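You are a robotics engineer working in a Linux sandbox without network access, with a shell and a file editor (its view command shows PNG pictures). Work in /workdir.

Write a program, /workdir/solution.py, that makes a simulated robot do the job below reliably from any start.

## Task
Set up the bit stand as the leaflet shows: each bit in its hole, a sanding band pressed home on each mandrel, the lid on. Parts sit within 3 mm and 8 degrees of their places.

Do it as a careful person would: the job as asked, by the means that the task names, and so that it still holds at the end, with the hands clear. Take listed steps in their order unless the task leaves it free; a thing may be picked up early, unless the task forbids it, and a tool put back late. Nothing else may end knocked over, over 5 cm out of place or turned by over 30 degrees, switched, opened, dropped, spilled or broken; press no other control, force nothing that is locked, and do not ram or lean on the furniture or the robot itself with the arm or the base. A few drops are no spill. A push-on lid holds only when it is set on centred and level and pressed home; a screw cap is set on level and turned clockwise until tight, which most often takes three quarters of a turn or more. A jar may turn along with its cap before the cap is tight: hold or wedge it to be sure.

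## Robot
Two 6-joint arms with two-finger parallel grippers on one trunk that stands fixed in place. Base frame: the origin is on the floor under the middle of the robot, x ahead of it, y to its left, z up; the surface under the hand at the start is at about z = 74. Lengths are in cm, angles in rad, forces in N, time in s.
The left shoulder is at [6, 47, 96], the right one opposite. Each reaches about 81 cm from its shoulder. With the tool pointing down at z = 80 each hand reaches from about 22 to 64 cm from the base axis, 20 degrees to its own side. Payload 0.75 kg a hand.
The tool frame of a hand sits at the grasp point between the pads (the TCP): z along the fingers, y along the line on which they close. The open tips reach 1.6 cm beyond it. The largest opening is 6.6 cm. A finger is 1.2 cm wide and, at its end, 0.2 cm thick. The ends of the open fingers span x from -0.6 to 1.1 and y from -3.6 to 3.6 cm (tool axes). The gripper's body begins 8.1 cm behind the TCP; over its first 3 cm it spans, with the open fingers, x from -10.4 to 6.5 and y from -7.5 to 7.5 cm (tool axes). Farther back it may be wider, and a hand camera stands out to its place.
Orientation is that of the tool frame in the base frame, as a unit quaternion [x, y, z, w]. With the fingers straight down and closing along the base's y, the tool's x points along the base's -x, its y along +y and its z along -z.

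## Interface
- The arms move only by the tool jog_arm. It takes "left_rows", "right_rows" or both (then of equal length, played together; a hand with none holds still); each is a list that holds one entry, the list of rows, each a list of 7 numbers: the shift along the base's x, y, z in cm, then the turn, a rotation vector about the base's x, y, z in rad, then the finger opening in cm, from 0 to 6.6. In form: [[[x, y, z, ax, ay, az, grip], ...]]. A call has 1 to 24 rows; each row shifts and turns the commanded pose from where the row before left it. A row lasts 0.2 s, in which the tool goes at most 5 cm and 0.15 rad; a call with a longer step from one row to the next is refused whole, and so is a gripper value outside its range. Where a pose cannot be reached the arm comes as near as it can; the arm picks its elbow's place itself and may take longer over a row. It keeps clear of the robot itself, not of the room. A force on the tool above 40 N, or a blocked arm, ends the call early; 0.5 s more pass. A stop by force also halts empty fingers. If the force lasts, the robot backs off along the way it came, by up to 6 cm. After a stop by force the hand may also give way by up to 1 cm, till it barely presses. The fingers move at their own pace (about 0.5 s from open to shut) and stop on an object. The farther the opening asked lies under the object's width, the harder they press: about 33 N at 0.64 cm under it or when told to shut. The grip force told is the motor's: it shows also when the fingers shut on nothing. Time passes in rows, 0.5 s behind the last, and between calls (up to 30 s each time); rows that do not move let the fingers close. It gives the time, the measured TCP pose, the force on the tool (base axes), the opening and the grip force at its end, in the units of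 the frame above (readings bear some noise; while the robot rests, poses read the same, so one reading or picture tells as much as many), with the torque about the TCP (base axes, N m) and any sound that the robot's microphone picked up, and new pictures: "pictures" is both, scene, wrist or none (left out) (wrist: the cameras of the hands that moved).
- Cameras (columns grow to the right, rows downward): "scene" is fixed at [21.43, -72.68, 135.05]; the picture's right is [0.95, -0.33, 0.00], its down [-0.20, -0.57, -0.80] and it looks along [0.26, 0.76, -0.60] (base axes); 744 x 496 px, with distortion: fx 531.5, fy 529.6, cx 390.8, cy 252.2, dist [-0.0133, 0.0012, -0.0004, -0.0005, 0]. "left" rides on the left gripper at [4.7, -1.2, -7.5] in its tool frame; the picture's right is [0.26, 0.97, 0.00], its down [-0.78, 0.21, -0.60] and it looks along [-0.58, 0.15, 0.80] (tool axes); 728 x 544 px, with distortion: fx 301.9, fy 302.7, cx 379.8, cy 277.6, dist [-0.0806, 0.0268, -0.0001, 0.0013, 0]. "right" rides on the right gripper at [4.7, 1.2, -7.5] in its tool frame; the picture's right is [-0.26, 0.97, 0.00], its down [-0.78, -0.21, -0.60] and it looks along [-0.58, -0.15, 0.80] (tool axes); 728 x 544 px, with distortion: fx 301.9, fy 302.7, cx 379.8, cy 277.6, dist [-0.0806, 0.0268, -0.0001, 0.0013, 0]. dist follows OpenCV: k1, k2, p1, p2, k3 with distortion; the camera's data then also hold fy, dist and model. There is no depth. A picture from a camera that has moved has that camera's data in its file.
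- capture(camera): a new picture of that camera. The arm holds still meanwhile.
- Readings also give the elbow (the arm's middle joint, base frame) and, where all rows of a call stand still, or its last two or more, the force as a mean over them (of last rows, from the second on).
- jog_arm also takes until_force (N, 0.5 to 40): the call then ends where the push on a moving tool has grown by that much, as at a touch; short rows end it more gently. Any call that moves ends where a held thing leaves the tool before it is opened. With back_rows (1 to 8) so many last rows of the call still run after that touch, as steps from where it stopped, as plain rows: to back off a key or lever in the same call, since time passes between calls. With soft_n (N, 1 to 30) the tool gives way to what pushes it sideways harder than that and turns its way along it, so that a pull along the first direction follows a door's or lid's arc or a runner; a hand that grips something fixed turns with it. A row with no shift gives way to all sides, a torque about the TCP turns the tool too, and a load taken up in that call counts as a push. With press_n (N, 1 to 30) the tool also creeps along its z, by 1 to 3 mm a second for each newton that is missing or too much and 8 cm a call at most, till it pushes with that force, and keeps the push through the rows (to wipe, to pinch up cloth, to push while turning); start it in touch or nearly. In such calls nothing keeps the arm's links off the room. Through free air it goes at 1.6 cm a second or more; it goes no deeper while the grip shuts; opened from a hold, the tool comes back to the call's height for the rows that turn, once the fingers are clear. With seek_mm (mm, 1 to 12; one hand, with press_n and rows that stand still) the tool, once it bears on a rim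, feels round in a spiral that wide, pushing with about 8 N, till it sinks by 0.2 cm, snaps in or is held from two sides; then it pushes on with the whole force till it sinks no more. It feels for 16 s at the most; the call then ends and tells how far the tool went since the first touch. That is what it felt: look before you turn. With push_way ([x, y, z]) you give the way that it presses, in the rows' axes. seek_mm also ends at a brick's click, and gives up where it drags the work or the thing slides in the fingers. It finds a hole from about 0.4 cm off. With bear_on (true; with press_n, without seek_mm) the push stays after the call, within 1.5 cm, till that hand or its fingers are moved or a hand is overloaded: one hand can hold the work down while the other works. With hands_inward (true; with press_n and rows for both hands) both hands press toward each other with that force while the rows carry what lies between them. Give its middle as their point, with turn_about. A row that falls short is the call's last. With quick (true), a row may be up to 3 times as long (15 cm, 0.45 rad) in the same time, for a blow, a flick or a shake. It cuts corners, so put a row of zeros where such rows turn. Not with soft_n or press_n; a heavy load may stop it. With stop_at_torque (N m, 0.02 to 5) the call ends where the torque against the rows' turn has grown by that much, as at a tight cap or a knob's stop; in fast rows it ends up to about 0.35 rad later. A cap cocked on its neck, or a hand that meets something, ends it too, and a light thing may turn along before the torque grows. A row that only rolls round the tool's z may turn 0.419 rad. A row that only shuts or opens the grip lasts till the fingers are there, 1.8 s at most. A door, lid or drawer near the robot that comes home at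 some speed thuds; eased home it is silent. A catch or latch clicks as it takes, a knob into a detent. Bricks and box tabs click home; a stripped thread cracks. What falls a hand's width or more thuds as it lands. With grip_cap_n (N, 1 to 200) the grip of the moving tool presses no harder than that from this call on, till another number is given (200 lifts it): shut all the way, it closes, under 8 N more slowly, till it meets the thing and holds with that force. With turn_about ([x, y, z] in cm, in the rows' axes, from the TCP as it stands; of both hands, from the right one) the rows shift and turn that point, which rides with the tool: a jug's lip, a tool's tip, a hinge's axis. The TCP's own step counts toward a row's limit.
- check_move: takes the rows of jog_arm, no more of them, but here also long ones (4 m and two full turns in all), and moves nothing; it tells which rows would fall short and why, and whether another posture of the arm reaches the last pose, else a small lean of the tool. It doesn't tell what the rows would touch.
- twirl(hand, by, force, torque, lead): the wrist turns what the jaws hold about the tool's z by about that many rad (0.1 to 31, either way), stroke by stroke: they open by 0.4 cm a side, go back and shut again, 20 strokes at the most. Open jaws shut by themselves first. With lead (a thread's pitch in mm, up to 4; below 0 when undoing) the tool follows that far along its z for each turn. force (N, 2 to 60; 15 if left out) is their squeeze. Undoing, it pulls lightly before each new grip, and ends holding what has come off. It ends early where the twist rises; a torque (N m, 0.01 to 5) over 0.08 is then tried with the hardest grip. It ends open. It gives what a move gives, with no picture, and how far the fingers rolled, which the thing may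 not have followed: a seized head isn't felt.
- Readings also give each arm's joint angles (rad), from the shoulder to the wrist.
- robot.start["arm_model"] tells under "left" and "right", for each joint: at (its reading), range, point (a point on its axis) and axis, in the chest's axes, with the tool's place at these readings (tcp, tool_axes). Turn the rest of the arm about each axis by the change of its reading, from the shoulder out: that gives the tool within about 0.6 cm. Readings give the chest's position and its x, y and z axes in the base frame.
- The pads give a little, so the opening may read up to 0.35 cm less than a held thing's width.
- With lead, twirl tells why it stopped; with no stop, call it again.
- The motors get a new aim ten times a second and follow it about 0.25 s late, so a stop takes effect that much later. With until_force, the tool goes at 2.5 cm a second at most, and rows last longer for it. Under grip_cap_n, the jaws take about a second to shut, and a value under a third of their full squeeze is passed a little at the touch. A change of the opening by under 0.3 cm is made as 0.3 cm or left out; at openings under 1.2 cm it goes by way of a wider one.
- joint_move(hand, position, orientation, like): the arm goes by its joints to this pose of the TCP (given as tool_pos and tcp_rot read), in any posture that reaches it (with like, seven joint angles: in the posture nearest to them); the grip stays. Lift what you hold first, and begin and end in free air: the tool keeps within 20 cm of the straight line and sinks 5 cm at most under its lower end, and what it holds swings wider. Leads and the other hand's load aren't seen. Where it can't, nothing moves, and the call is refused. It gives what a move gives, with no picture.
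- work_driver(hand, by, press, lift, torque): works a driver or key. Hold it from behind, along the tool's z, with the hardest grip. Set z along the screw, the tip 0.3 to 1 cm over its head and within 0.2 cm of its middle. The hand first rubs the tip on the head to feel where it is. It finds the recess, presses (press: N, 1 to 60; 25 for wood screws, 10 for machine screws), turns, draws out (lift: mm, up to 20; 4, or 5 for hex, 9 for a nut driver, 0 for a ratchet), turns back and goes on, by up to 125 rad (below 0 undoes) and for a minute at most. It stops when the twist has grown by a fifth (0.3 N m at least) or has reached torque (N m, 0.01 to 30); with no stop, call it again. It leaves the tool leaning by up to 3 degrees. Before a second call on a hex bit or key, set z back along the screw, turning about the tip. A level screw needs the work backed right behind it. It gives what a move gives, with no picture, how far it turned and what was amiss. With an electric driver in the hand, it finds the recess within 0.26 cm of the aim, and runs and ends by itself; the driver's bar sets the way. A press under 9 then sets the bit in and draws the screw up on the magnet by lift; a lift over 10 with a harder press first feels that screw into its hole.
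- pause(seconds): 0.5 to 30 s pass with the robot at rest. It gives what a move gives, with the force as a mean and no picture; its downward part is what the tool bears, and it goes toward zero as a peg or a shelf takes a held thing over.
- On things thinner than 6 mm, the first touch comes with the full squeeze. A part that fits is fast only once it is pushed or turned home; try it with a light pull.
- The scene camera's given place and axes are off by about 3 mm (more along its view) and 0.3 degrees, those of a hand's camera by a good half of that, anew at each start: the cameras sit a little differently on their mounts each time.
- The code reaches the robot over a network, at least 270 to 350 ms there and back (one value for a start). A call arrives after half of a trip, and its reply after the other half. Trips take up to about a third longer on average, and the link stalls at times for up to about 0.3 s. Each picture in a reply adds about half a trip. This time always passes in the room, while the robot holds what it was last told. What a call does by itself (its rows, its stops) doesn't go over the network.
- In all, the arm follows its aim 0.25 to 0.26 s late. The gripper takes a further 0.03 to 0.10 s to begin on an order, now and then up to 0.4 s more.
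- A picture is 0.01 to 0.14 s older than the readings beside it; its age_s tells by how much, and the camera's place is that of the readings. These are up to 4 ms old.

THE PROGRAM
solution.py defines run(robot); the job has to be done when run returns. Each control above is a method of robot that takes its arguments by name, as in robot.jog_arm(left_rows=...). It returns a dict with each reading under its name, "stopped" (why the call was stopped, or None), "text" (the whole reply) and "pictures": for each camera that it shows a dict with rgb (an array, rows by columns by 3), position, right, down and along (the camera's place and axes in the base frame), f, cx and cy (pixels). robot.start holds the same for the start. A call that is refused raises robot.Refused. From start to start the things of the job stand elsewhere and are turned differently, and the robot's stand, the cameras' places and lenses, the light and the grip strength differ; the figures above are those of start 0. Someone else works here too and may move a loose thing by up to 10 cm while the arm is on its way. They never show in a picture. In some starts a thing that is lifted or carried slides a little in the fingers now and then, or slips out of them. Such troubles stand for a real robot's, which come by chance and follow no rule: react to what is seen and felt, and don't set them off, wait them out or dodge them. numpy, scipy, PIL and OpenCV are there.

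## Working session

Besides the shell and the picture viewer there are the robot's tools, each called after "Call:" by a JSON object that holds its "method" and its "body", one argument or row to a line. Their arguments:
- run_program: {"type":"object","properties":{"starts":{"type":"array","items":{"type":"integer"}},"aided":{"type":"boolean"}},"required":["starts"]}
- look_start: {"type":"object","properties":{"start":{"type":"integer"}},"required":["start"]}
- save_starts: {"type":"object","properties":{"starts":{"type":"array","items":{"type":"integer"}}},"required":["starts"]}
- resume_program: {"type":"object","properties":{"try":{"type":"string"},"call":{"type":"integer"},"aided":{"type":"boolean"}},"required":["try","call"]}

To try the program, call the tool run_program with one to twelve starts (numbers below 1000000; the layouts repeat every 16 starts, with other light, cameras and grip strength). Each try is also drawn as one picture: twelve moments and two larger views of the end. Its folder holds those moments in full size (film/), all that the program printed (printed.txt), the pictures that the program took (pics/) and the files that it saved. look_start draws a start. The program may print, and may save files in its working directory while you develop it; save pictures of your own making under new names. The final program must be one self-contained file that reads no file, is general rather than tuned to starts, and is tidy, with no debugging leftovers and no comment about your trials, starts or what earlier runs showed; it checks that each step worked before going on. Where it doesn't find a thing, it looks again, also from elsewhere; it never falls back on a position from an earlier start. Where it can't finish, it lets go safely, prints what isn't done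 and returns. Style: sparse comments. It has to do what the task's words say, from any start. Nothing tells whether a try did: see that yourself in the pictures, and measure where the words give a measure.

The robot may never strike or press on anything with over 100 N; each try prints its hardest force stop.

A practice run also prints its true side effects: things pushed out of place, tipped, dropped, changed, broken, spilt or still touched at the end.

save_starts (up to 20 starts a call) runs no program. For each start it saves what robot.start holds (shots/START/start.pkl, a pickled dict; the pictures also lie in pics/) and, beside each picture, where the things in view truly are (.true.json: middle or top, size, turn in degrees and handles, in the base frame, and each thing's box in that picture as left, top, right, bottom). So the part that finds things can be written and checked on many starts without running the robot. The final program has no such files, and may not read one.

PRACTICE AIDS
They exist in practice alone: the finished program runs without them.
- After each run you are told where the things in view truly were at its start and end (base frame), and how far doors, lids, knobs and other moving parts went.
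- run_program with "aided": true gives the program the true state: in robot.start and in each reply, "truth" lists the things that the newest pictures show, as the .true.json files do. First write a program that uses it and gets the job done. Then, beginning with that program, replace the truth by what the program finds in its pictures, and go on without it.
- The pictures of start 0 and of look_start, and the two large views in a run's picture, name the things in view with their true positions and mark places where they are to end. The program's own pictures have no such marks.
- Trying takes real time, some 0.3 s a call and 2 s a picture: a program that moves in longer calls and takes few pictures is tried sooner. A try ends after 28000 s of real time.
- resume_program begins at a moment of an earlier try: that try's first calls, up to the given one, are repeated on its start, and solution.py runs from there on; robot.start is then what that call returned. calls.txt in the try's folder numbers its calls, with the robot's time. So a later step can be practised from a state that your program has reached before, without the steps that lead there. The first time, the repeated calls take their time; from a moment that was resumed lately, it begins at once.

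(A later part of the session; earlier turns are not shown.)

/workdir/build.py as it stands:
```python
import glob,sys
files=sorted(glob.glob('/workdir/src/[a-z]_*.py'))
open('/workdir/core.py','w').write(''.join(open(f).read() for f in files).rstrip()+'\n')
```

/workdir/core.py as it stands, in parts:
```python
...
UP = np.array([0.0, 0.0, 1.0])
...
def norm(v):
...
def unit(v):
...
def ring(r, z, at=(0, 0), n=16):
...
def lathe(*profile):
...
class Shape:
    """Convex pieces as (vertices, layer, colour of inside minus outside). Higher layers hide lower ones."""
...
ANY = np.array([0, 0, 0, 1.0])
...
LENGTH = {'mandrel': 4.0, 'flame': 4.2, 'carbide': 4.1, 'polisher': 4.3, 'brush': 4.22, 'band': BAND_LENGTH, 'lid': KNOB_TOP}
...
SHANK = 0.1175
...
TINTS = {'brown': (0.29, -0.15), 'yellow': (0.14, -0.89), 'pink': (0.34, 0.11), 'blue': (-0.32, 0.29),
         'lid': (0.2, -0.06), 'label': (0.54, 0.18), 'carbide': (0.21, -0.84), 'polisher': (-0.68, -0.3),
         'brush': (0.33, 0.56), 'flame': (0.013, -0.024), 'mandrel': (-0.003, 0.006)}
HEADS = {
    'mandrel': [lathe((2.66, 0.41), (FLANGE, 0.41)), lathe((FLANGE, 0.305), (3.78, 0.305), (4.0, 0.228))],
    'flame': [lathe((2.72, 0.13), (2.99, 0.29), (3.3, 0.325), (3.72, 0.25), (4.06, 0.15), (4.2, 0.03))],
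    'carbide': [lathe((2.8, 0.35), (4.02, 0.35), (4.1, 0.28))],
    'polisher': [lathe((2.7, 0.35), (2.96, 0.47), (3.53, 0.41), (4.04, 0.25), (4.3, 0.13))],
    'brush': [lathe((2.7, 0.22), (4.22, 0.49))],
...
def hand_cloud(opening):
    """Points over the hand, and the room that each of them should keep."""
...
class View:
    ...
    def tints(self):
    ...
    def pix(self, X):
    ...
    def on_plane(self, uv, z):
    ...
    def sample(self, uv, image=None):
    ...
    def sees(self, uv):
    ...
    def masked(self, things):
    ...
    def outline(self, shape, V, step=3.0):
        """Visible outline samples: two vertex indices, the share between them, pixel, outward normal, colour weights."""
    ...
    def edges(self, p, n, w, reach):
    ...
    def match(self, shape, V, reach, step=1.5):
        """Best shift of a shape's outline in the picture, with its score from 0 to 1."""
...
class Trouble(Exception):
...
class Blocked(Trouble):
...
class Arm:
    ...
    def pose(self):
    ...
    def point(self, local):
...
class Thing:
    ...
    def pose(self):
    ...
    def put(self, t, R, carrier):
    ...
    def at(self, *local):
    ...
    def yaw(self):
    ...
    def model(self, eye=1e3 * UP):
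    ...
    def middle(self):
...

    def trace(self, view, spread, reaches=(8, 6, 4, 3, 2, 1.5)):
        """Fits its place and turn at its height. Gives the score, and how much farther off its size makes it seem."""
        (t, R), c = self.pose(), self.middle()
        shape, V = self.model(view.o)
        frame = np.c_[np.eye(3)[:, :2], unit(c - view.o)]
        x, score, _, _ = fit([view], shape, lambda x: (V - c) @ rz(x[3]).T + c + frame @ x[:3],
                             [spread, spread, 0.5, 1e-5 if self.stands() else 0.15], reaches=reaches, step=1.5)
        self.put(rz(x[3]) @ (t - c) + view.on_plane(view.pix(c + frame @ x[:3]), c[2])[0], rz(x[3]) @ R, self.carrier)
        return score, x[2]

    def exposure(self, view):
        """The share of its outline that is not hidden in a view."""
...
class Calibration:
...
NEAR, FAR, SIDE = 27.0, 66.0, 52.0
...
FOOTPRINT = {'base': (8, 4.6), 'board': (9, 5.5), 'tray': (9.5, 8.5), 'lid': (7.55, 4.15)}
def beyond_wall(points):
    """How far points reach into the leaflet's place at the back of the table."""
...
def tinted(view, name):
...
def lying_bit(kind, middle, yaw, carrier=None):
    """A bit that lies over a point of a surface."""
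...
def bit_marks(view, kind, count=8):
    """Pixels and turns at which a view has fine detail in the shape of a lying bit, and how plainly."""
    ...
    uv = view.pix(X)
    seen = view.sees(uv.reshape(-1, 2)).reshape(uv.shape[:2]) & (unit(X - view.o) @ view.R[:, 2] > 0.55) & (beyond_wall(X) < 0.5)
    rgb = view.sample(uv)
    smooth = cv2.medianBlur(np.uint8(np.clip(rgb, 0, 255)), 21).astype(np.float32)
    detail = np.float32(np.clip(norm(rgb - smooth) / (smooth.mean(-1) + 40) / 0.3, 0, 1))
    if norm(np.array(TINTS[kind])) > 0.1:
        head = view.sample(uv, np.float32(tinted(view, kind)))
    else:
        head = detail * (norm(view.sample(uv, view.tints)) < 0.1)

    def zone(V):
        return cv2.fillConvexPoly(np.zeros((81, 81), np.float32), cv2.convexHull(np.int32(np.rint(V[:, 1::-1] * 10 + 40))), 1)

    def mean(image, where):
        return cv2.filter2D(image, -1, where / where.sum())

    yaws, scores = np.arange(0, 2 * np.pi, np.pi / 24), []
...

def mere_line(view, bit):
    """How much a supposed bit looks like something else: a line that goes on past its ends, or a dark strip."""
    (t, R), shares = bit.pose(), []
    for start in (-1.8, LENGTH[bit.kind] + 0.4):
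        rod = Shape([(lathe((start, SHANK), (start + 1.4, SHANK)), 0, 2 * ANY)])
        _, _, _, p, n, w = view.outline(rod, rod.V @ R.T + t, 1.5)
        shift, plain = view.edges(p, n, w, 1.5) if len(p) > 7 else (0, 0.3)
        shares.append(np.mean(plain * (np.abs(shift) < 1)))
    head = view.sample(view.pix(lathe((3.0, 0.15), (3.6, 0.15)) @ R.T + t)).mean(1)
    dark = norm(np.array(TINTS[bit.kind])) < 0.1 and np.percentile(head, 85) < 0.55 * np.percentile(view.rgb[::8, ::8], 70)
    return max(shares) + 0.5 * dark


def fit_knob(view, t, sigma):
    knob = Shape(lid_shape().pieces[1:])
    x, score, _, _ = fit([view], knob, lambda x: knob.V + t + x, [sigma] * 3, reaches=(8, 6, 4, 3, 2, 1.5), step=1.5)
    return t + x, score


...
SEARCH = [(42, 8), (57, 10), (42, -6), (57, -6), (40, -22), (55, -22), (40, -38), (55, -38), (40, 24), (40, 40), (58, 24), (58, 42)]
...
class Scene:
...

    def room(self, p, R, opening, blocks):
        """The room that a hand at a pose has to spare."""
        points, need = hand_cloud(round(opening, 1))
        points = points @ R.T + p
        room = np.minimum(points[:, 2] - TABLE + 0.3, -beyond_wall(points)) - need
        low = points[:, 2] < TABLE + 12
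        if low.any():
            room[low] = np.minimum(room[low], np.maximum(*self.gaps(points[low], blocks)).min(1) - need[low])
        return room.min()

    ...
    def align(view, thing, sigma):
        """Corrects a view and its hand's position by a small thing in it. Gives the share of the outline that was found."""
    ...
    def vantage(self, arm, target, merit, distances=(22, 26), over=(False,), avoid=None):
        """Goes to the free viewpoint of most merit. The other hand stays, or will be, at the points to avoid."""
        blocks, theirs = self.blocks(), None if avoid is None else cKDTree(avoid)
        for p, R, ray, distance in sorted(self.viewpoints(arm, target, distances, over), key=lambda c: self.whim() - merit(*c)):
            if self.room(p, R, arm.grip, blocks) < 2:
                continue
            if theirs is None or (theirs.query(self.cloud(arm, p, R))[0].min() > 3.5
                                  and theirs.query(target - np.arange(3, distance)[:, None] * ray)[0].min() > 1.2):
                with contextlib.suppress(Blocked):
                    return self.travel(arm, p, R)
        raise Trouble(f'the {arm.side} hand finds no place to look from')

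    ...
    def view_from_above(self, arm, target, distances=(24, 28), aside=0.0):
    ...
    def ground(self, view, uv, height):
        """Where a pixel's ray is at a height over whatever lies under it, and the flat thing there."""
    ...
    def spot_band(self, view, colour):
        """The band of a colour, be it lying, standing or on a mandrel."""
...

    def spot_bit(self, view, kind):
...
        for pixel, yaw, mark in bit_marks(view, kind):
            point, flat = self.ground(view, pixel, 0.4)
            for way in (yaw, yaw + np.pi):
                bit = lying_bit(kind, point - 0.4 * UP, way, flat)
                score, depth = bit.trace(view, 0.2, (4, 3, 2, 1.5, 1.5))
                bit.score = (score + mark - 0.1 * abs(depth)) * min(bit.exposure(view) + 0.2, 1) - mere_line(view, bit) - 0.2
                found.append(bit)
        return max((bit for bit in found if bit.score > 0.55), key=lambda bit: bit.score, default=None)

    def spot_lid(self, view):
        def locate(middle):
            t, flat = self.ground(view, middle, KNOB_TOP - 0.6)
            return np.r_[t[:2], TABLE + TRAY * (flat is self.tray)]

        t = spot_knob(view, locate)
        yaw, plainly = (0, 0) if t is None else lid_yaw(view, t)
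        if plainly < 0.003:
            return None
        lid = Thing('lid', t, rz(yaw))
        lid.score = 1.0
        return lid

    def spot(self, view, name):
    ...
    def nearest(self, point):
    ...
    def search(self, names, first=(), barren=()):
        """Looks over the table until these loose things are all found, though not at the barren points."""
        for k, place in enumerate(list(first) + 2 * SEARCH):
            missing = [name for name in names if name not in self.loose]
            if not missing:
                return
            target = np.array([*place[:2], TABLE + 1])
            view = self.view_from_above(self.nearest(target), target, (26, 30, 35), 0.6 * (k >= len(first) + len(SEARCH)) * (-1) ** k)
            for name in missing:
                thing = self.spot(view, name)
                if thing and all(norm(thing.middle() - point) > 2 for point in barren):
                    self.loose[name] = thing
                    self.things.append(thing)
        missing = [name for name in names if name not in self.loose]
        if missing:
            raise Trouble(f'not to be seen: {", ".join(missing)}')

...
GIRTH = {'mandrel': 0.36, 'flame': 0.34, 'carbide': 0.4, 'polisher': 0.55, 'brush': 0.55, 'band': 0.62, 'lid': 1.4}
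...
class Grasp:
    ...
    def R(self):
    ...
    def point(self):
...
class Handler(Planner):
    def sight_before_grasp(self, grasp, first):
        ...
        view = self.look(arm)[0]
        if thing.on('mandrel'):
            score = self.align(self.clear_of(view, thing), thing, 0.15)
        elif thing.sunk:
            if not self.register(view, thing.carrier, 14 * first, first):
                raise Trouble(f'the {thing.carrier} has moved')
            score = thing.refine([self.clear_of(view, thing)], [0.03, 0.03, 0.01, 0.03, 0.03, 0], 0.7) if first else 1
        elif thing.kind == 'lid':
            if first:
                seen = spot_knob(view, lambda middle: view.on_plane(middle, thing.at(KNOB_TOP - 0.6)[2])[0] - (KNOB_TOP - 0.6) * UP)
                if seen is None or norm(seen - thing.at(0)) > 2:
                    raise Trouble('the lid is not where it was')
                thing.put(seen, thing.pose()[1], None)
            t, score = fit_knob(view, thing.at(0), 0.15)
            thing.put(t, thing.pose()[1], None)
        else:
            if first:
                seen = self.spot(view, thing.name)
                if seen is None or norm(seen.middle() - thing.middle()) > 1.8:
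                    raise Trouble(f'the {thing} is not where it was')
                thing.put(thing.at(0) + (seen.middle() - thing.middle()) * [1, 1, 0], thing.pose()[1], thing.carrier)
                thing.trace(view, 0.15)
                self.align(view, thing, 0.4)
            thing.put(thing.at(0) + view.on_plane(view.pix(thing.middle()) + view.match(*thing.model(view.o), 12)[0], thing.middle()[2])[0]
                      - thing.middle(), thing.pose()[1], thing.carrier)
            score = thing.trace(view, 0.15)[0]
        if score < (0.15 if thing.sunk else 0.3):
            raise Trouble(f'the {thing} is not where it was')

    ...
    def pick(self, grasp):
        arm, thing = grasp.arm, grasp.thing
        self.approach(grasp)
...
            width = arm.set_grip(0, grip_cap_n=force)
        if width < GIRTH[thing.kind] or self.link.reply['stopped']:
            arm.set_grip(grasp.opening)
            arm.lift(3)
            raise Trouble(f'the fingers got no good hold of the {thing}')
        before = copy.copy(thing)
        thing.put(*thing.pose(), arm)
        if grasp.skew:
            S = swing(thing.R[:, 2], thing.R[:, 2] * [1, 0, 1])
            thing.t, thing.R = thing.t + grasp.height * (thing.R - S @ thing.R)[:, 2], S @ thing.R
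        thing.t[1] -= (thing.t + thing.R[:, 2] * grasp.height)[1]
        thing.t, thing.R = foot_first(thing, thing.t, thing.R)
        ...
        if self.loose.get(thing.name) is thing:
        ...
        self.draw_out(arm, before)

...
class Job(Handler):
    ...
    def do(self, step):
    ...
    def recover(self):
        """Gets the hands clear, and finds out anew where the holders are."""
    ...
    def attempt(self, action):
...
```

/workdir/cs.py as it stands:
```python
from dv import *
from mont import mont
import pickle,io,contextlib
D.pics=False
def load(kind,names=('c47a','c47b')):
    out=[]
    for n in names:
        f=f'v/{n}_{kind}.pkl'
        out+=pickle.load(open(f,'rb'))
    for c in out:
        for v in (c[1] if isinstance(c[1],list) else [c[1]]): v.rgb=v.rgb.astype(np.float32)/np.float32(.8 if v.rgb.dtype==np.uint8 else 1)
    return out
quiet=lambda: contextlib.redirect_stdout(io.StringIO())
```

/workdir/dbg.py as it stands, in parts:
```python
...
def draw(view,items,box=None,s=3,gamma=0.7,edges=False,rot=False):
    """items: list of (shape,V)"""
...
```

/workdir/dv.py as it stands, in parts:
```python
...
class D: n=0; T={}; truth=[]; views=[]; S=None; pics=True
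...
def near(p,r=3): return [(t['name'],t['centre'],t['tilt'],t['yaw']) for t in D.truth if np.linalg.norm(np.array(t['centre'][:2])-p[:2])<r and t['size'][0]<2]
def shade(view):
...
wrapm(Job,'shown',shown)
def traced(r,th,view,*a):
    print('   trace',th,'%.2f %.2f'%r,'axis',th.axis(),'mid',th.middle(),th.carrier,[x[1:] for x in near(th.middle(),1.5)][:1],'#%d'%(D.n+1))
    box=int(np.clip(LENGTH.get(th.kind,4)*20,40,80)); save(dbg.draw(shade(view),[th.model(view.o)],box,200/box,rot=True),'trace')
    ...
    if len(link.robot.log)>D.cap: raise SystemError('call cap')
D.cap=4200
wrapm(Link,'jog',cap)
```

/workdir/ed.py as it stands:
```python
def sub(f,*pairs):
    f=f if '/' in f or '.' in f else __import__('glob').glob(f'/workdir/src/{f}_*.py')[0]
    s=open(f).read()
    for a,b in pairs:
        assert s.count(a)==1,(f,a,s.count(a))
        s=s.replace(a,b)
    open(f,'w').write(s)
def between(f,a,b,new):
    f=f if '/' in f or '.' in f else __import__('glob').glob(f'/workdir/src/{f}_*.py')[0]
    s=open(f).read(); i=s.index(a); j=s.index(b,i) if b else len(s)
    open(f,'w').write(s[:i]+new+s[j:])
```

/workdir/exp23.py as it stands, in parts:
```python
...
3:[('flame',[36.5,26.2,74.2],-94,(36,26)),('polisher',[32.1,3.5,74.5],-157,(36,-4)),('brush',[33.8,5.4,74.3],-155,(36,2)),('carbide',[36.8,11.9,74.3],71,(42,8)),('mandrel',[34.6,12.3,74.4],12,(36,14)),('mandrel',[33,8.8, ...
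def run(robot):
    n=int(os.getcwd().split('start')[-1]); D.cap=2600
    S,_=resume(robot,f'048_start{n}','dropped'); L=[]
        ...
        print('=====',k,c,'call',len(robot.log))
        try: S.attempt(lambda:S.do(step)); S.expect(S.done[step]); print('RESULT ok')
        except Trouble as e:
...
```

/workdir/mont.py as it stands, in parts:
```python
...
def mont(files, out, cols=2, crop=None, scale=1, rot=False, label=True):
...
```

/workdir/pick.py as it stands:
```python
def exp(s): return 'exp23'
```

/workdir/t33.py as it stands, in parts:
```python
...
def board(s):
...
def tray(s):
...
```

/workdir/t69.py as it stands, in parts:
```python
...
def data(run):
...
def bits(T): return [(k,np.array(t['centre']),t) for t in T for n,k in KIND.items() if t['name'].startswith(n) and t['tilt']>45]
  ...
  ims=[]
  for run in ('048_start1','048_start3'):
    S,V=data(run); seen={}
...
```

View /workdir/v/a.png

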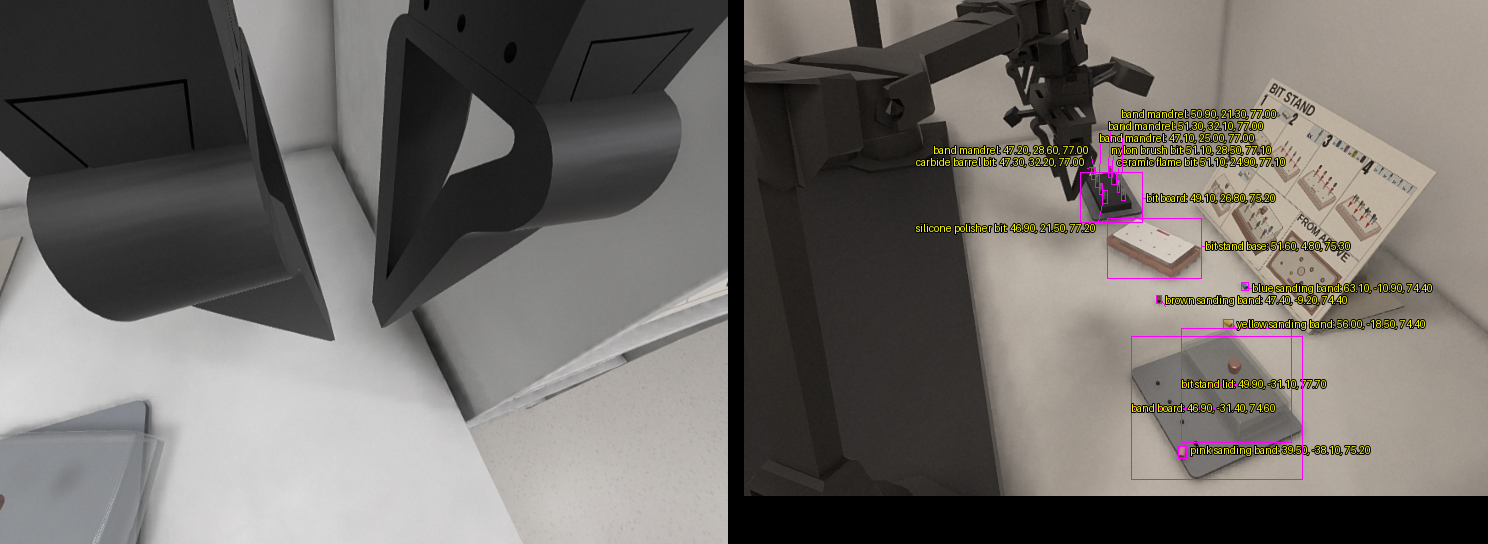

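```bash
cd /workdir && cat > t75.py <<'E'
from cs import *
import json,glob
from scipy.spatial.transform import Rotation as Ro
L=pickle.load(open('runs/050_start1/log.pkl','rb'))
p=L[682][2]['pictures']['right']; v=View(p,np.array([p[k] for k in('right','down','along')]).T,np.array(p['position']))
print(v.on_plane(np.array([[727-470,543-420],[727-520,543-543],[727-420,543-330]],float),74))
q=L[1212][2]; R=Ro.from_quat(q['right_tcp_rot']).as_matrix(); P=hand_cloud(1.9)[0]@R.T+q['right_tool_pos']; print('blocked at',P[P[:,1].argmin()])
del L
for run in ('048_start2','048_start6','048_start7','049_start8'):
    L=pickle.load(open(f'runs/{run}/log.pkl','rb')); o=[]
    for s in('left','right'):
        y=[(hand_cloud(1.9)[0]@Ro.from_quat(r[s+'_tcp_rot']).as_matrix().T+r[s+'_tool_pos'])[:,1] for _,_,r,_ in L[::2]]
        o.append(np.abs(y).max().round(1))
    print(run,o); del L
ims=[cv2.imread(f) for s in (1,2,3,5,8,11) for f in glob.glob(f'shots/{s}/pics/*scene.png')]
mont(ims,'v/a.png',3,scale=.7)
E
python t75.py
```

```text
[[ 49.74 -57.81  74.  ]
 [ 41.33 -57.13  74.  ]
 [ 58.96 -57.22  74.  ]]
blocked at [ 53.88 -60.08  96.39]
048_start2 [np.float64(48.6), np.float64(52.3)]
048_start6 [np.float64(48.1), np.float64(54.7)]
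048_start7 [np.float64(49.1), np.float64(42.0)]
049_start8 [np.float64(48.8), np.float64(40.6)]
```

View /workdir/v/a.png

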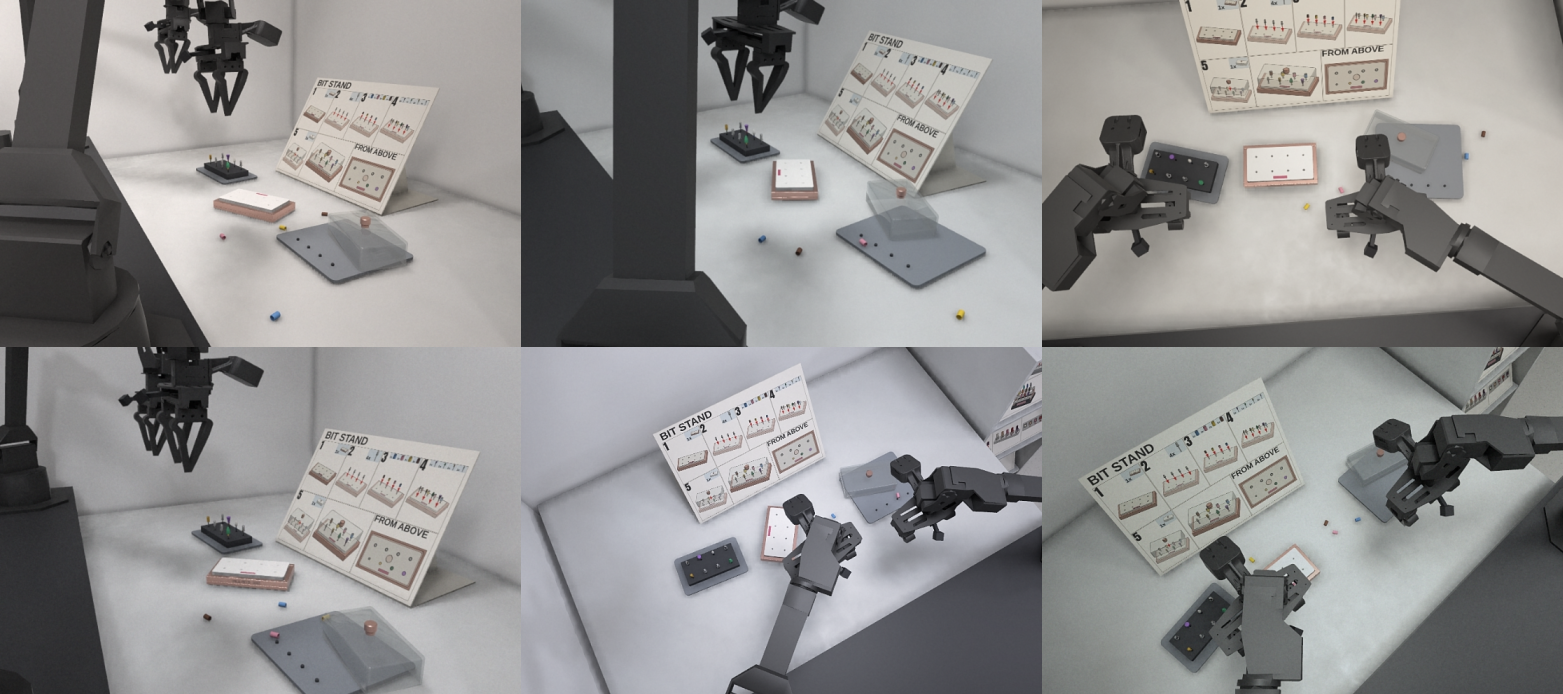

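```bash
cd /workdir && cat > t76.py <<'E'
from cs import *
import json,glob
for s,px in ((8,[(531,29),(741,233),(27,230),(175,490)]),(11,[(537,3),(744,176)]),(1,[(170,222),(390,205)]),(2,[(290,130),(400,125)]),(5,[(130,215),(370,205)])):
    st=pickle.load(open(f'shots/{s}/start.pkl','rb')); p=st['pictures']['scene']; v=View(p,np.array([p[k] for k in('right','down','along')]).T,np.array(p['position']))
    T=json.load(open(glob.glob(f'shots/{s}/pics/*scene*.true.json')[0])); T=T['things'] if isinstance(T,dict) and 'things' in T else T
    print(s,v.on_plane(np.array(px,float),74)[:,:2].round().tolist(),[(t['name'],t['centre'][:2]) for t in T if 'board' in t['name'] or 'leaf' in t['name']])
E
python t76.py
```

```text
8 [[85.0, -44.0], [22.0, -52.0], [93.0, 73.0], [32.0, 66.0]] [('band board', [51.0, -16.8]), ('bit board', [53.2, 36.8])]
11 [[73.0, -66.0], [18.0, -63.0]] [('bit board', [50.8, 31.2]), ('band board', [48.7, -26.3])]
1 [[27.0, 67.0], [81.0, 59.0]] [('band board', [51.0, -21.8]), ('bit board', [50.4, 32.1])]
2 [[75.0, 84.0], [100.0, 73.0]] [('band board', [56.0, -21.8]), ('bit board', [54.7, 32.8])]
5 [[23.0, 82.0], [77.0, 69.0]] [('bit board', [50.6, 26.3]), ('band board', [48.8, -27.6])]
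```

```bash
cd /workdir && cat > e7.py <<'E'
from ed import *
sub('g',('''    def room(self, p, R, opening, blocks):''','''    def margin(self, points):
        """How far points are from the leaflet, the shelf at the table's right end and the wall at its left."""
        right = self.tray.at(0)[1] - 28 if self.tray else -46
        left = self.board.at(0)[1] + 25 if self.board else 56
        x, y = points[..., 0], points[..., 1]
        return np.min([-beyond_wall(points), np.maximum(y - right, 38 - x), left - y], axis=0)

    def room(self, p, R, opening, blocks):'''),
('TABLE + 0.3, -beyond_wall(points)) - need','TABLE + 0.3, self.margin(points)) - need'),
('''            point, flat = self.ground(view, pixel, 0.4)
            for way in (yaw, yaw + np.pi):''','''            point, flat = self.ground(view, pixel, 0.4)
            for way in (yaw, yaw + np.pi) if point[0] > NEAR - 4 and self.margin(point) > 0 else ():'''),
('''            view = self.view_from_above(self.nearest(target), target, (26, 30, 35), 0.6 * (k >= len(first) + len(SEARCH)) * (-1) ** k)
''','''            aside = 0.6 * (k >= len(first) + len(SEARCH)) * (-1) ** k
            try:
                view = self.view_from_above(self.nearest(target), target, (26, 30, 35), aside)
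            except Blocked:
                continue
'''),
("raise Trouble(f'the {arm.side} hand finds no place to look from')","raise Blocked(f'the {arm.side} hand finds no place to look from')"),
)
sub('exp23.py',("D.cap=2600","D.cap=1300; D.pics=False"),("try: S.attempt(lambda:S.do(step))","try: att(S,lambda:S.do(step))"),("def run(robot):","""def att(S,f):
    for k in range(3):
        try:
            S.unrest=.08*k
            if k: S.recover()
            return f()
        except Trouble as e: print('Trying again:',e); last=e
    raise last
def run(robot):"""))
sub('dv.py',("def traced(r,th,view,*a):\n","def spotted(b,S,view,kind):\n    print('   spot',kind,b and ('%.2f'%b.score,b.middle(),'%.0f'%np.degrees(b.yaw()),near(b.middle(),1.5)[:1]),'#%d'%(D.n+1))\n    if b: D.n+=1; cv2.imwrite(f'd{D.n:03d}_spot.jpg',dbg.draw(shade(view),[b.model(view.o)],80,2.5,rot=True))\nwrapm(Scene,'spot_bit',spotted)\ndef traced(r,th,view,*a):\n    if th.kind in HEADS and len(a)>1: return\n"))
E
python e7.py; python build.py; python -c "import dv"
```

```text
(no output)
```

Call:
{"method": "resume_program", "body": {
  "try": "048_start1",
  "call": 346,
  "aided": true
}}

```text
start 1: the program ran to its end; ended at 2916 s after 1206 calls; force stops 0; side effects: none; picture: runs/051_start1/film.png
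truly, at the start (base frame, cm): bit stand base middle [45.7, 3.4, 75.3], turned 119.0 degrees; ceramic flame bit middle [52.6, 30.5, 77.1], turned -84.0 degrees; carbide barrel bit middle [47.8, 37.2, 77.0], turned -84.0 degrees; silicone polisher bit middle [48.9, 26.5, 77.2], turned -84.0 degrees; nylon brush bit middle [52.1, 34.1, 77.1], turned -84.0 degrees; band mandrel middle [48.2, 33.6, 77.0], turned -84.0 degrees; band mandrel middle [48.6, 30.1, 77.0], turned -84.0 degrees; band mandrel middle [51.8, 37.6, 77.0], turned -84.0 degrees; band mandrel middle [53.0, 26.9, 77.0], turned -84.0 degrees; bit stand lid middle [53.6, -24.8, 77.7], turned 75.0 degrees; brown sanding band middle [57.4, -7.3, 74.4], turned 48.0 degrees; yellow sanding band middle [45.9, -9.4, 74.4], turned 26.0 degrees; pink sanding band middle [33.9, -7.6, 74.4], turned -2.0 degrees; blue sanding band middle [30.9, -34.2, 74.4], turned -70.0 degrees; band board middle [51.0, -21.8, 74.6], turned -90.0 degrees; bit board middle [50.4, 32.1, 75.2], turned -84.0 degrees
truly, at the end (base frame, cm): bit stand base middle [45.8, 3.5, 75.3], turned 118.0 degrees; ceramic flame bit middle [32.9, 2.4, 74.2], turned 9.0 degrees; carbide barrel bit middle [47.6, 37.3, 77.0], turned -85.0 degrees; silicone polisher bit middle [37.8, 8.9, 74.5], turned -35.0 degrees; nylon brush bit middle [45.0, 8.8, 77.1], turned -21.0 degrees; band mandrel middle [45.1, 1.2, 77.0], turned 97.0 degrees; band mandrel middle [40.1, 11.3, 74.4], turned 54.0 degrees; band mandrel middle [43.5, 4.1, 77.0], turned -61.0 degrees; band mandrel middle [43.0, 8.9, 77.0], turned -179.0 degrees; bit stand lid middle [53.6, -24.8, 77.7], turned 75.0 degrees; brown sanding band middle [57.4, -7.3, 74.4], turned 48.0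 degrees; yellow sanding band middle [45.9, -9.4, 74.4], turned 26.0 degrees; pink sanding band middle [33.9, -7.6, 74.4], turned -2.0 degrees; blue sanding band middle [30.9, -34.2, 74.4], turned -70.0 degrees; bit board middle [50.1, 32.1, 75.2], turned -84.0 degrees; band board middle [51.0, -21.8, 74.6], turned -90.0 degrees
```

```bash
cd /workdir; grep -E "=====|RESULT|Trying|chose|grip 0 .*200|SOUND|STOP|Error|spot" runs/051_start1/out.txt | sed 's/Trying again: //; s/array//; s/  */ /g; s/band mandrel/man/' | cut -c1-120 | uniq -c | head -70
```

```text
      1 ===== flame [34.3, -3.3, 74.2] call 1
      1  spot flame ('1.17', ([38.58, -1.49, 74.25]), '107', [('man', [39.1, -1.3, 74.4], 95, 12.0)]) #1
      1  chose flame left staged tilt 0.42 open 1.9 at [39.2 -3.49 74.12] call 3
      1  spot flame ('0.88', ([34.06, -3.34, 74.25]), '-59', [('ceramic flame bit', [34.3, -3.3, 74.2], 87, 48.0)]) #2
      1 the flame is not where it was
      1  spot flame ('0.72', ([38.59, -1.47, 74.25]), '113', [('man', [39.1, -1.3, 74.4], 95, 12.0)]) #3
      1  chose flame right staged tilt 0.48 open 1.9 at [39.39 -3.41 74.12] call 22
      1  spot flame None #4
      1 the flame is not where it was
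      1  spot flame ('0.80', ([38.57, -1.41, 74.25]), '104', [('man', [39.1, -1.3, 74.4], 95, 12.0)]) #4
      1  chose flame right staged tilt 0.36 open 1.9 at [39.06 -3.44 74.12] call 42
      1  spot flame ('0.57', ([34.1 , -3.52, 74.25]), '129', [('ceramic flame bit', [34.3, -3.3, 74.2], 87, 48.0)]) #5
      1 the flame is not where it was
      1 RESULT failed the flame is not where it was
      1 ===== polisher [37.5, 7.7, 74.5] call 55
      1  spot polisher ('0.84', ([37.15, 7.59, 74.55]), '108', [('silicone polisher bit', [37.5, 7.7, 74.5], 96, -170.0)]) #6
      1  spot polisher ('0.88', ([37.03, 7.55, 74.55]), '105', [('silicone polisher bit', [37.5, 7.7, 74.5], 96, -170.0)]) #7
      1  chose polisher left direct tilt 0.84 open 1.9 at [37.6 5.49 74.78] call 59
      1  spot polisher None #8
      1 the polisher is not where it was
      1  spot polisher ('0.71', ([37.13, 7.52, 74.55]), '110', [('silicone polisher bit', [37.5, 7.7, 74.5], 96, -170.0)]) #8
      1  chose polisher left direct tilt 0.84 open 1.9 at [37.86 5.51 74.78] call 79
      1  spot polisher None #9
      1 the polisher is not where it was
      1  spot polisher ('0.84', ([37.21, 7.44, 74.55]), '111', [('silicone polisher bit', [37.5, 7.7, 74.5], 96, -170.0)]) #9
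      1  chose polisher right staged tilt 0.60 open 5.4399999999999995 at [37.96 5.44 74.78] call 98
      1  spot polisher ('0.72', ([37.41, 7.7 , 74.55]), '112', [('silicone polisher bit', [37.5, 7.7, 74.5], 96, -170.0)]) #10
      1  STOP stopped in row 3 (right hand): the held thing left the tool; the commanded pose is now the measured one
      1 the fingers got no good hold of the polisher
      1 RESULT failed the fingers got no good hold of the polisher
      1 ===== brush [36.1, 19.4, 74.3] call 162
      1  spot brush ('1.35', ([35.67, 19.24, 74.31]), '-93', [('nylon brush bit', [36.1, 19.4, 74.3], 85, -8.0)]) #17
      1  chose brush left direct tilt 0.60 open 1.9 at [35.77 21.34 74.12] call 164
      1  spot brush ('0.95', ([35.67, 19.04, 74.31]), '-93', [('nylon brush bit', [36.1, 19.4, 74.3], 85, -8.0)]) #18
      1  grip 0 {'grip_cap_n': 200} 0.8 10.1
      1 RESULT ok
      1 ===== mandrel [39.1, -1.3, 74.4] call 251
      1  spot mandrel ('1.01', ([34.04, -3.16, 74.48]), '123', [('ceramic flame bit', [34.3, -3.3, 74.2], 87, 48.0)]) #29
      1  spot mandrel ('0.89', ([34.03, -3.58, 74.48]), '124', [('ceramic flame bit', [34.3, -3.3, 74.2], 87, 48.0)]) #30
      1  chose mandrel right staged tilt 0.60 open 1.9 at [35.13 -5.23 74.67] call 258
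      1  spot mandrel ('1.06', ([38.78, -1.55, 74.48]), '104', [('man', [39.1, -1.3, 74.4], 95, 12.0)]) #31
      1 the mandrel is not where it was
      1  spot mandrel ('0.80', ([33.87, -3.56, 74.48]), '-57', [('ceramic flame bit', [34.3, -3.3, 74.2], 87, 48.0)]) #32
      1  chose mandrel right direct tilt 0.78 open 1.9 at [32.78 -1.89 74.67] call 279
      1  spot mandrel ('1.42', ([38.78, -1.5 , 74.48]), '107', [('man', [39.1, -1.3, 74.4], 95, 12.0)]) #33
      1 the mandrel is not where it was
      1  spot mandrel ('0.92', ([33.99, -3.5 , 74.48]), '117', [('ceramic flame bit', [34.3, -3.3, 74.2], 87, 48.0)]) #34
      1  chose mandrel right staged tilt 0.66 open 1.9 at [34.9 -5.27 74.67] call 301
      1  spot mandrel ('1.10', ([38.79, -1.45, 74.48]), '105', [('man', [39.1, -1.3, 74.4], 95, 12.0)]) #35
      1 the mandrel is not where it was
      1 RESULT failed the mandrel is not where it was
      1 ===== mandrel [42.8, 8.9, 77] call 316
      1  spot mandrel ('0.67', ([64.45, 18.19, 74.48]), '91', []) #36
      1  spot mandrel ('0.61', ([63.76, 26.02, 74.48]), '95', []) #37
      1  spot mandrel ('0.68', ([55.94, 26.01, 74.48]), '-83', []) #38
      1  spot mandrel ('0.63', ([63.99, 26.39, 74.48]), '-82', []) #39
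      1  spot mandrel ('0.56', ([64.66, 28.17, 74.48]), '-176', []) #40
      1  chose mandrel left staged tilt 0.54 open 1.9 at [66.65 28.3 74.67] call 327
      1  spot mandrel None #41
      1 the mandrel is not where it was
      1  spot mandrel ('0.69', ([64. , 26.67, 74.48]), '91', []) #41
      1  spot mandrel ('0.71', ([63.9 , 26.19, 74.48]), '96', []) #42
      1  chose mandrel left staged tilt 0.84 open 1.4 at [64.1 24.21 74.67] call 349
      1  spot mandrel ('0.57', ([55.78, 24.24, 74.48]), '75', []) #43
      1 the mandrel is not where it was
      1  spot mandrel ('0.92', ([38.97, -1.03, 74.48]), '96', [('man', [39.1, -1.3, 74.4], 95, 12.0)]) #44
      1  spot mandrel ('1.16', ([38.76, -1.53, 74.48]), '107', [('man', [39.1, -1.3, 74.4], 95, 12.0)]) #45
      1  chose mandrel right staged tilt 0.54 open 1.9 at [39.35 -3.44 74.67] call 372
      1  spot mandrel ('0.75', ([38.81, -1.55, 74.48]), '107', [('man', [39.1, -1.3, 74.4], 95, 12.0)]) #46
      1  grip 0 {'grip_cap_n': 200} 0.72 9.6
```

```bash
cd /workdir && grep -E "=====|RESULT|Trying|chose|grip 0 |SOUND|STOP|Error|spot" runs/051_start1/out.txt | sed 's/Trying again: //; s/array//; s/  */ /g; s/band mandrel/man/; s/grip_cap_n//' | cut -c1-100 | tail -n +73 | head -60; python -c "
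from mont import *
import glob
F=sorted(glob.glob('runs/051_start1/d*spot.jpg')); print(len(F))
mont([F[k] for k in (0,1,4,5,6,7,8,9,10,11)]+F[22:26]+F[-10:],'v/a.png',8,scale=.5)"
```

```text
 spot mandrel ('0.75', ([38.81, -1.55, 74.48]), '107', [('man', [39.1, -1.3, 74.4], 95, 12.0)]) #46
 grip 0 {'': 12} 0.72 9.9
 grip 0 {'': 12} 0.72 9.7
 grip 0 {'': 200} 0.72 9.6
 spot mandrel ('1.19', ([38.75, -9.52, 74.48]), '-28', [('man', [39.2, -9.2, 74.4], 95, -139.0)]) #5
 chose mandrel right staged tilt 0.54 open 1.9 at [37. -8.59 74.67] call 451
 spot mandrel ('1.03', ([39.02, -9.45, 74.48]), '-29', [('man', [39.2, -9.2, 74.4], 95, -139.0)]) #5
 grip 0 {'': 12} 0.52 13.1
 grip 0 {'': 12} 0.52 13.4
 grip 0 {'': 200} 0.48 31.0
 spot mandrel ('1.30', ([39.17, -8.6 , 74.48]), '-164', [('man', [39.5, -8.4, 74.4], 95, -57.0)]) #6
 chose mandrel right direct tilt 0.84 open 1.9 at [41.08 -8.04 74.67] call 530
 spot mandrel ('1.23', ([39.15, -8.45, 74.48]), '-164', [('man', [39.5, -8.4, 74.4], 95, -57.0)]) #6
 grip 0 {'': 12} 0.48 13.5
 grip 0 {'': 12} 0.52 13.7
 grip 0 {'': 200} 0.48 30.7
RESULT ok
===== mandrel [57.8, 36.2, 74.4] call 687
 spot mandrel ('0.71', ([57.33, 36.34, 74.48]), '14', [('man', [57.8, 36.2, 74.4], 95, 97.0)]) #74
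 chose mandrel left staged tilt 0.42 open 1.9 at [55.4 35.85 74.67] call 690
 spot mandrel ('0.62', ([64.54, 28.3 , 74.48]), '176', []) #75
the mandrel is not where it was
 spot mandrel ('0.81', ([57.37, 36.21, 74.48]), '8', [('man', [57.8, 36.2, 74.4], 95, 97.0)]) #76
 chose mandrel left staged tilt 0.36 open 1.9 at [55.4 35.92 74.67] call 715
 spot mandrel None #77
the mandrel is not where it was
 spot mandrel ('1.09', ([57.35, 36.26, 74.48]), '-169', [('man', [57.8, 36.2, 74.4], 95, 97.0)]) #77
 chose mandrel left staged tilt 0.18 open 1.9 at [59.3 36.65 74.67] call 733
 spot mandrel ('0.64', ([57.16, 36.33, 74.48]), '13', [('man', [57.8, 36.2, 74.4], 95, 97.0)]) #78
 grip 0 {'': 12} 0.48 13.7
 grip 0 {'': 12} 0.48 13.5
 grip 0 {'': 200} 0.48 31.1
 spot mandrel ('0.93', ([39.24, 27.82, 74.48]), '-173', [('man', [39.9, 27.7, 74.4], 95, 95.0)]) #85
 chose mandrel left direct tilt 0.78 open 1.9 at [41.22 28.07 74.67] call 815
 spot mandrel ('1.05', ([39.11, 27.55, 74.48]), '-170', [('man', [39.9, 27.7, 74.4], 95, 95.0)]) #86
 grip 0 {'': 12} 0.52 12.2
 grip 0 {'': 12} 0.52 12.5
 grip 0 {'': 200} 0.48 31.6
RESULT ok
===== mandrel [40.1, 11.3, 74.4] call 930
 spot mandrel ('0.56', ([65.03, 11.66, 74.48]), '-94', []) #99
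 spot mandrel None #100
 spot mandrel ('0.63', ([86.36, 35.33, 74.48]), '-177', []) #100
 spot mandrel None #101
 spot mandrel None #101
 spot mandrel None #101
 spot mandrel None #101
 spot mandrel None #101
 spot mandrel None #101
 spot mandrel ('1.22', ([34.04, -3.24, 74.48]), '128', [('ceramic flame bit', [34.3, -3.3, 74.2], 87
 spot mandrel None #102
 spot mandrel ('0.92', ([33.95, -3.65, 74.48]), '125', [('ceramic flame bit', [34.3, -3.3, 74.2], 87
 spot mandrel ('0.79', ([42.32, 8.9 , 77.08]), '105', [('man', [43.0, 8.9, 77.0], 95, -179.0)]) #103
 spot mandrel ('1.16', ([34.19, -3.28, 74.48]), '129', [('ceramic flame bit', [34.3, -3.3, 74.2], 87
the mandrel is not to be seen well
 spot mandrel ('0.95', ([33.95, -3.47, 74.48]), '116', [('ceramic flame bit', [34.3, -3.3, 74.2], 87
 chose mandrel right staged tilt 0.54 open 1.9 at [34.83 -5.25 74.67] call 971
 spot mandrel ('0.78', ([34.05, -3.73, 74.48]), '127', [('ceramic flame bit', [34.3, -3.3, 74.2], 87
 grip 0 {'': 12} 0.52 13.5
 grip 0 {'': 12} 0.52 13.2
58
```

View /workdir/v/a.png

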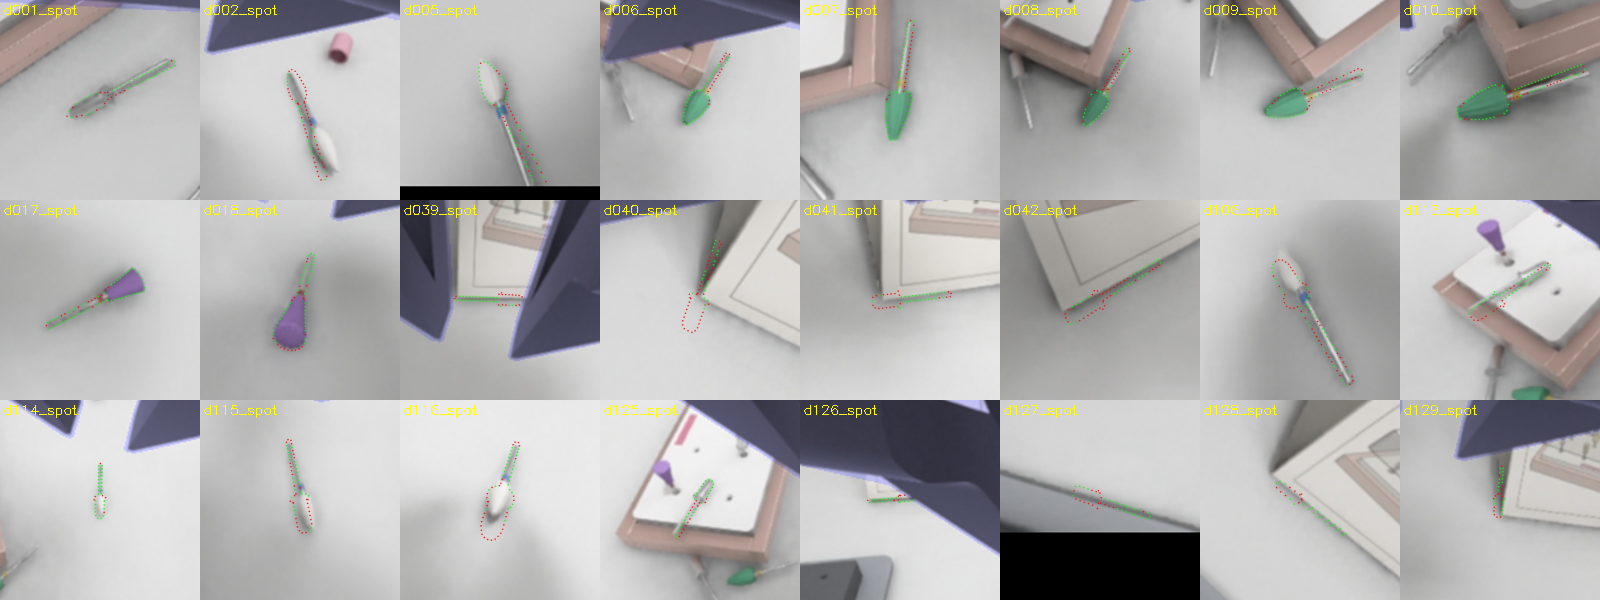

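```bash
cd /workdir && cat runs/048_start{2,6,7}/out.txt | grep -E "grip 0 .*200" | awk '{printf "%s/%s ", $5,$6}'; echo; cat > t77.py <<'E'
from t69 import *
for run in ('048_start1','048_start3'):
    S,V=data(run); allb={tuple(c):(k,c,t) for v,T in V for k,c,t in bits(T)}
    for k,c,t in allb.values():
        if k!='flame': continue
        for v,T in V:
            if not v.sees(v.pix(c+ring(2.5,0))).all() or norm(c-v.o)>42: continue
            b=lying_bit('flame',np.r_[c[:2],74],np.radians(t['yaw']+90))
            with quiet():
                b.put(b.at(0)+v.on_plane(v.pix(b.middle())+v.match(*b.model(v.o),16)[0],b.middle()[2])[0]-b.middle(),b.pose()[1],None); sc=b.trace(v,.2,(4,3,2,1.5))[0]
            u,w=np.rint(v.pix(b.at(2.5))).astype(int); Tn=v.tints[w-8:w+9,u-8:u+9].reshape(-1,2); bl=Tn@unit(np.array(TINTS['blue'])); j=bl.argmax()
            X=v.on_plane(np.array([u-8+j%17,w-8+j//17],float),74.25)[0]; loc=(X-b.at(0))@b.pose()[1]
            print(run[-1],'d%.0f'%norm(c-v.o),'sc %.2f'%sc,Tn[j],'n',(bl>.12).sum(),'z %.2f off %.2f'%(loc[2],loc[1]))
    v=V[0][0]; bl=v.tints@unit(np.array(TINTS['blue'])); print(np.percentile(bl[v.hidden==0],[50,90,99,99.9]))
E
python t77.py
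```

```text
0.46/30.3 0.46/30.1 0.46/30.1 0.46/30.0 0.46/30.0 0.49/30.1 0.76/17.7 0.79/18.8 1.68/30.4 0.48/24.9 0.48/24.5 0.48/25.2 0.48/25.4 0.48/25.4 0.54/25.2 0.78/13.8 0.82/12.1 1.7/24.7 0.45/32.8 0.45/32.8 0.45/33.4 0.45/33.3 0.45/33.3 0.51/32.9 0.74/21.4 0.8/18.2 1.66/32.7 
1 d32 sc 0.40 [-0.09  0.18] n 6 z 2.27 off 0.02
1 d36 sc 0.45 [-0.07  0.17] n 4 z 2.48 off 0.12
1 d28 sc 0.49 [-0.21  0.33] n 22 z 2.46 off 0.09
[-0.    0.    0.05  0.13]
3 d26 sc 0.63 [-0.16  0.29] n 14 z 2.42 off 0.03
3 d26 sc 0.57 [-0.18  0.3 ] n 19 z 2.36 off -0.10
[-0.    0.01  0.05  0.12]
```

```bash
cd /workdir && cat > e8.py <<'E'
from ed import *
between('f','def mere_line(','def fit_knob','''def likeness(view, bit):
    """What speaks for a supposed bit: its colours. And against it: a line that goes on past its ends, or a dark strip."""
    (t, R), onward = bit.pose(), []
    for start in (-1.8, LENGTH[bit.kind] + 0.4):
        rod = Shape([(lathe((start, SHANK), (start + 1.4, SHANK)), 0, 2 * ANY)])
        _, _, _, p, n, w = view.outline(rod, rod.V @ R.T + t, 1.5)
        shift, plain = view.edges(p, n, w, 1.5) if len(p) > 7 else (0, 0.3)
        onward.append(np.mean(plain * (np.abs(shift) < 1)))
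    head, collar = (view.pix(lathe(*[(z, 0.15) for z in heights]) @ R.T + t) for heights in ((3.0, 3.6), (2.25, 2.45, 2.65)))
    if norm(np.array(TINTS[bit.kind])) > 0.1:
        return 0.4 * view.sample(head, np.float32(tinted(view, bit.kind))).mean() - max(onward)
    blue = np.clip((view.sample(collar, view.tints) @ unit(np.array(TINTS['blue']))).max() / 0.12 - 0.8, 0, 1)
    dark = np.percentile(view.sample(head).mean(1), 85) < 0.55 * np.percentile(view.rgb[::8, ::8], 70)
    return (0.6 * blue - 0.25 if bit.kind == 'flame' else -0.4 * blue) - 0.5 * dark - max(onward)


''')
sub('f',("head = detail * (norm(view.sample(uv, view.tints)) < 0.1)","head = detail * np.where(norm(view.sample(uv, view.tints)) < 0.1, np.float32(1), np.float32(0.5))"))
between('g','    def spot_bit(','    def spot_lid','''    def spot_bit(self, view, kind):
        lost = [t.middle() for t in self.things if t.kind == kind and not t.sunk]
        view, found = view.masked([t for t in self.things if t.kind not in FOOTPRINT and (t.sunk or t.kind != kind)]), []
        for pixel, yaw, mark in bit_marks(view, kind):
            point, flat = self.ground(view, pixel, 0.4)
            for way in (yaw, yaw + np.pi) if NEAR - 4 < point[0] < FAR and self.margin(point) > 0 else ():
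                bit = lying_bit(kind, point - 0.4 * UP, way, flat)
                score, depth = bit.trace(view, 0.2, (4, 3, 2, 1.5, 1.5))
                bit.score = ((score + mark - 0.1 * abs(depth)) * min(bit.exposure(view) + 0.2, 1) + likeness(view, bit)
                             - (0.2 if self.margin(point) > 3.5 else 0.5))
                if bit.score > 0.55:
                    found.append((bit.score - 0.03 * min((norm(bit.middle() - p) for p in lost), default=0), bit))
        return max(found, key=lambda f: f[0], default=(0, None))[1]

''')
sub('e',('''    def trace(self, view,''','''    def move_over(self, point):
        self.put(self.at(0) + (point - self.middle()) * [1, 1, 0], self.pose()[1], self.carrier)

    def follow(self, view, reach):
        """Shifts it at its height to where its outline matches best, within some pixels."""
        self.move_over(view.on_plane(view.pix(self.middle()) + view.match(*self.model(view.o), reach)[0], self.middle()[2])[0])

    def trace(self, view,'''))
between('h','''            if first:
                seen = self.spot(view, thing.name)''','        if score < (0.15','''            if first:
                if thing.colour:
                    seen = self.spot_band(view, thing.colour)
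                    if seen is None or norm(seen.middle() - thing.middle()) > 1.8:
                        raise Trouble(f'the {thing} is not where it was')
                    thing.move_over(seen.middle())
                else:
                    thing.follow(view, 27)
                thing.trace(view, 0.15)
                self.align(view, thing, 0.4)
            thing.follow(view, 12)
            score = thing.trace(view, 0.15)[0]
''')
sub('h',('''        for force in (24,) if thing.colour else (10, 10) if grasp.opening > 4 else (12, 12, 200):
''','''        for force in (8, 8) if grasp.opening > 4 else (24,) if 0.5 < GIRTH[thing.kind] < 1 else (12, 12, 200):
'''))
E
python e8.py; python build.py; python -c "import dv"; sed -i 's/^D.cap=4200/D.cap=4000/' dv.py; echo "def exp(s): return 'exp20'" > pick.py; cp core.py cores/core052.py
```

```text
(no output)
```

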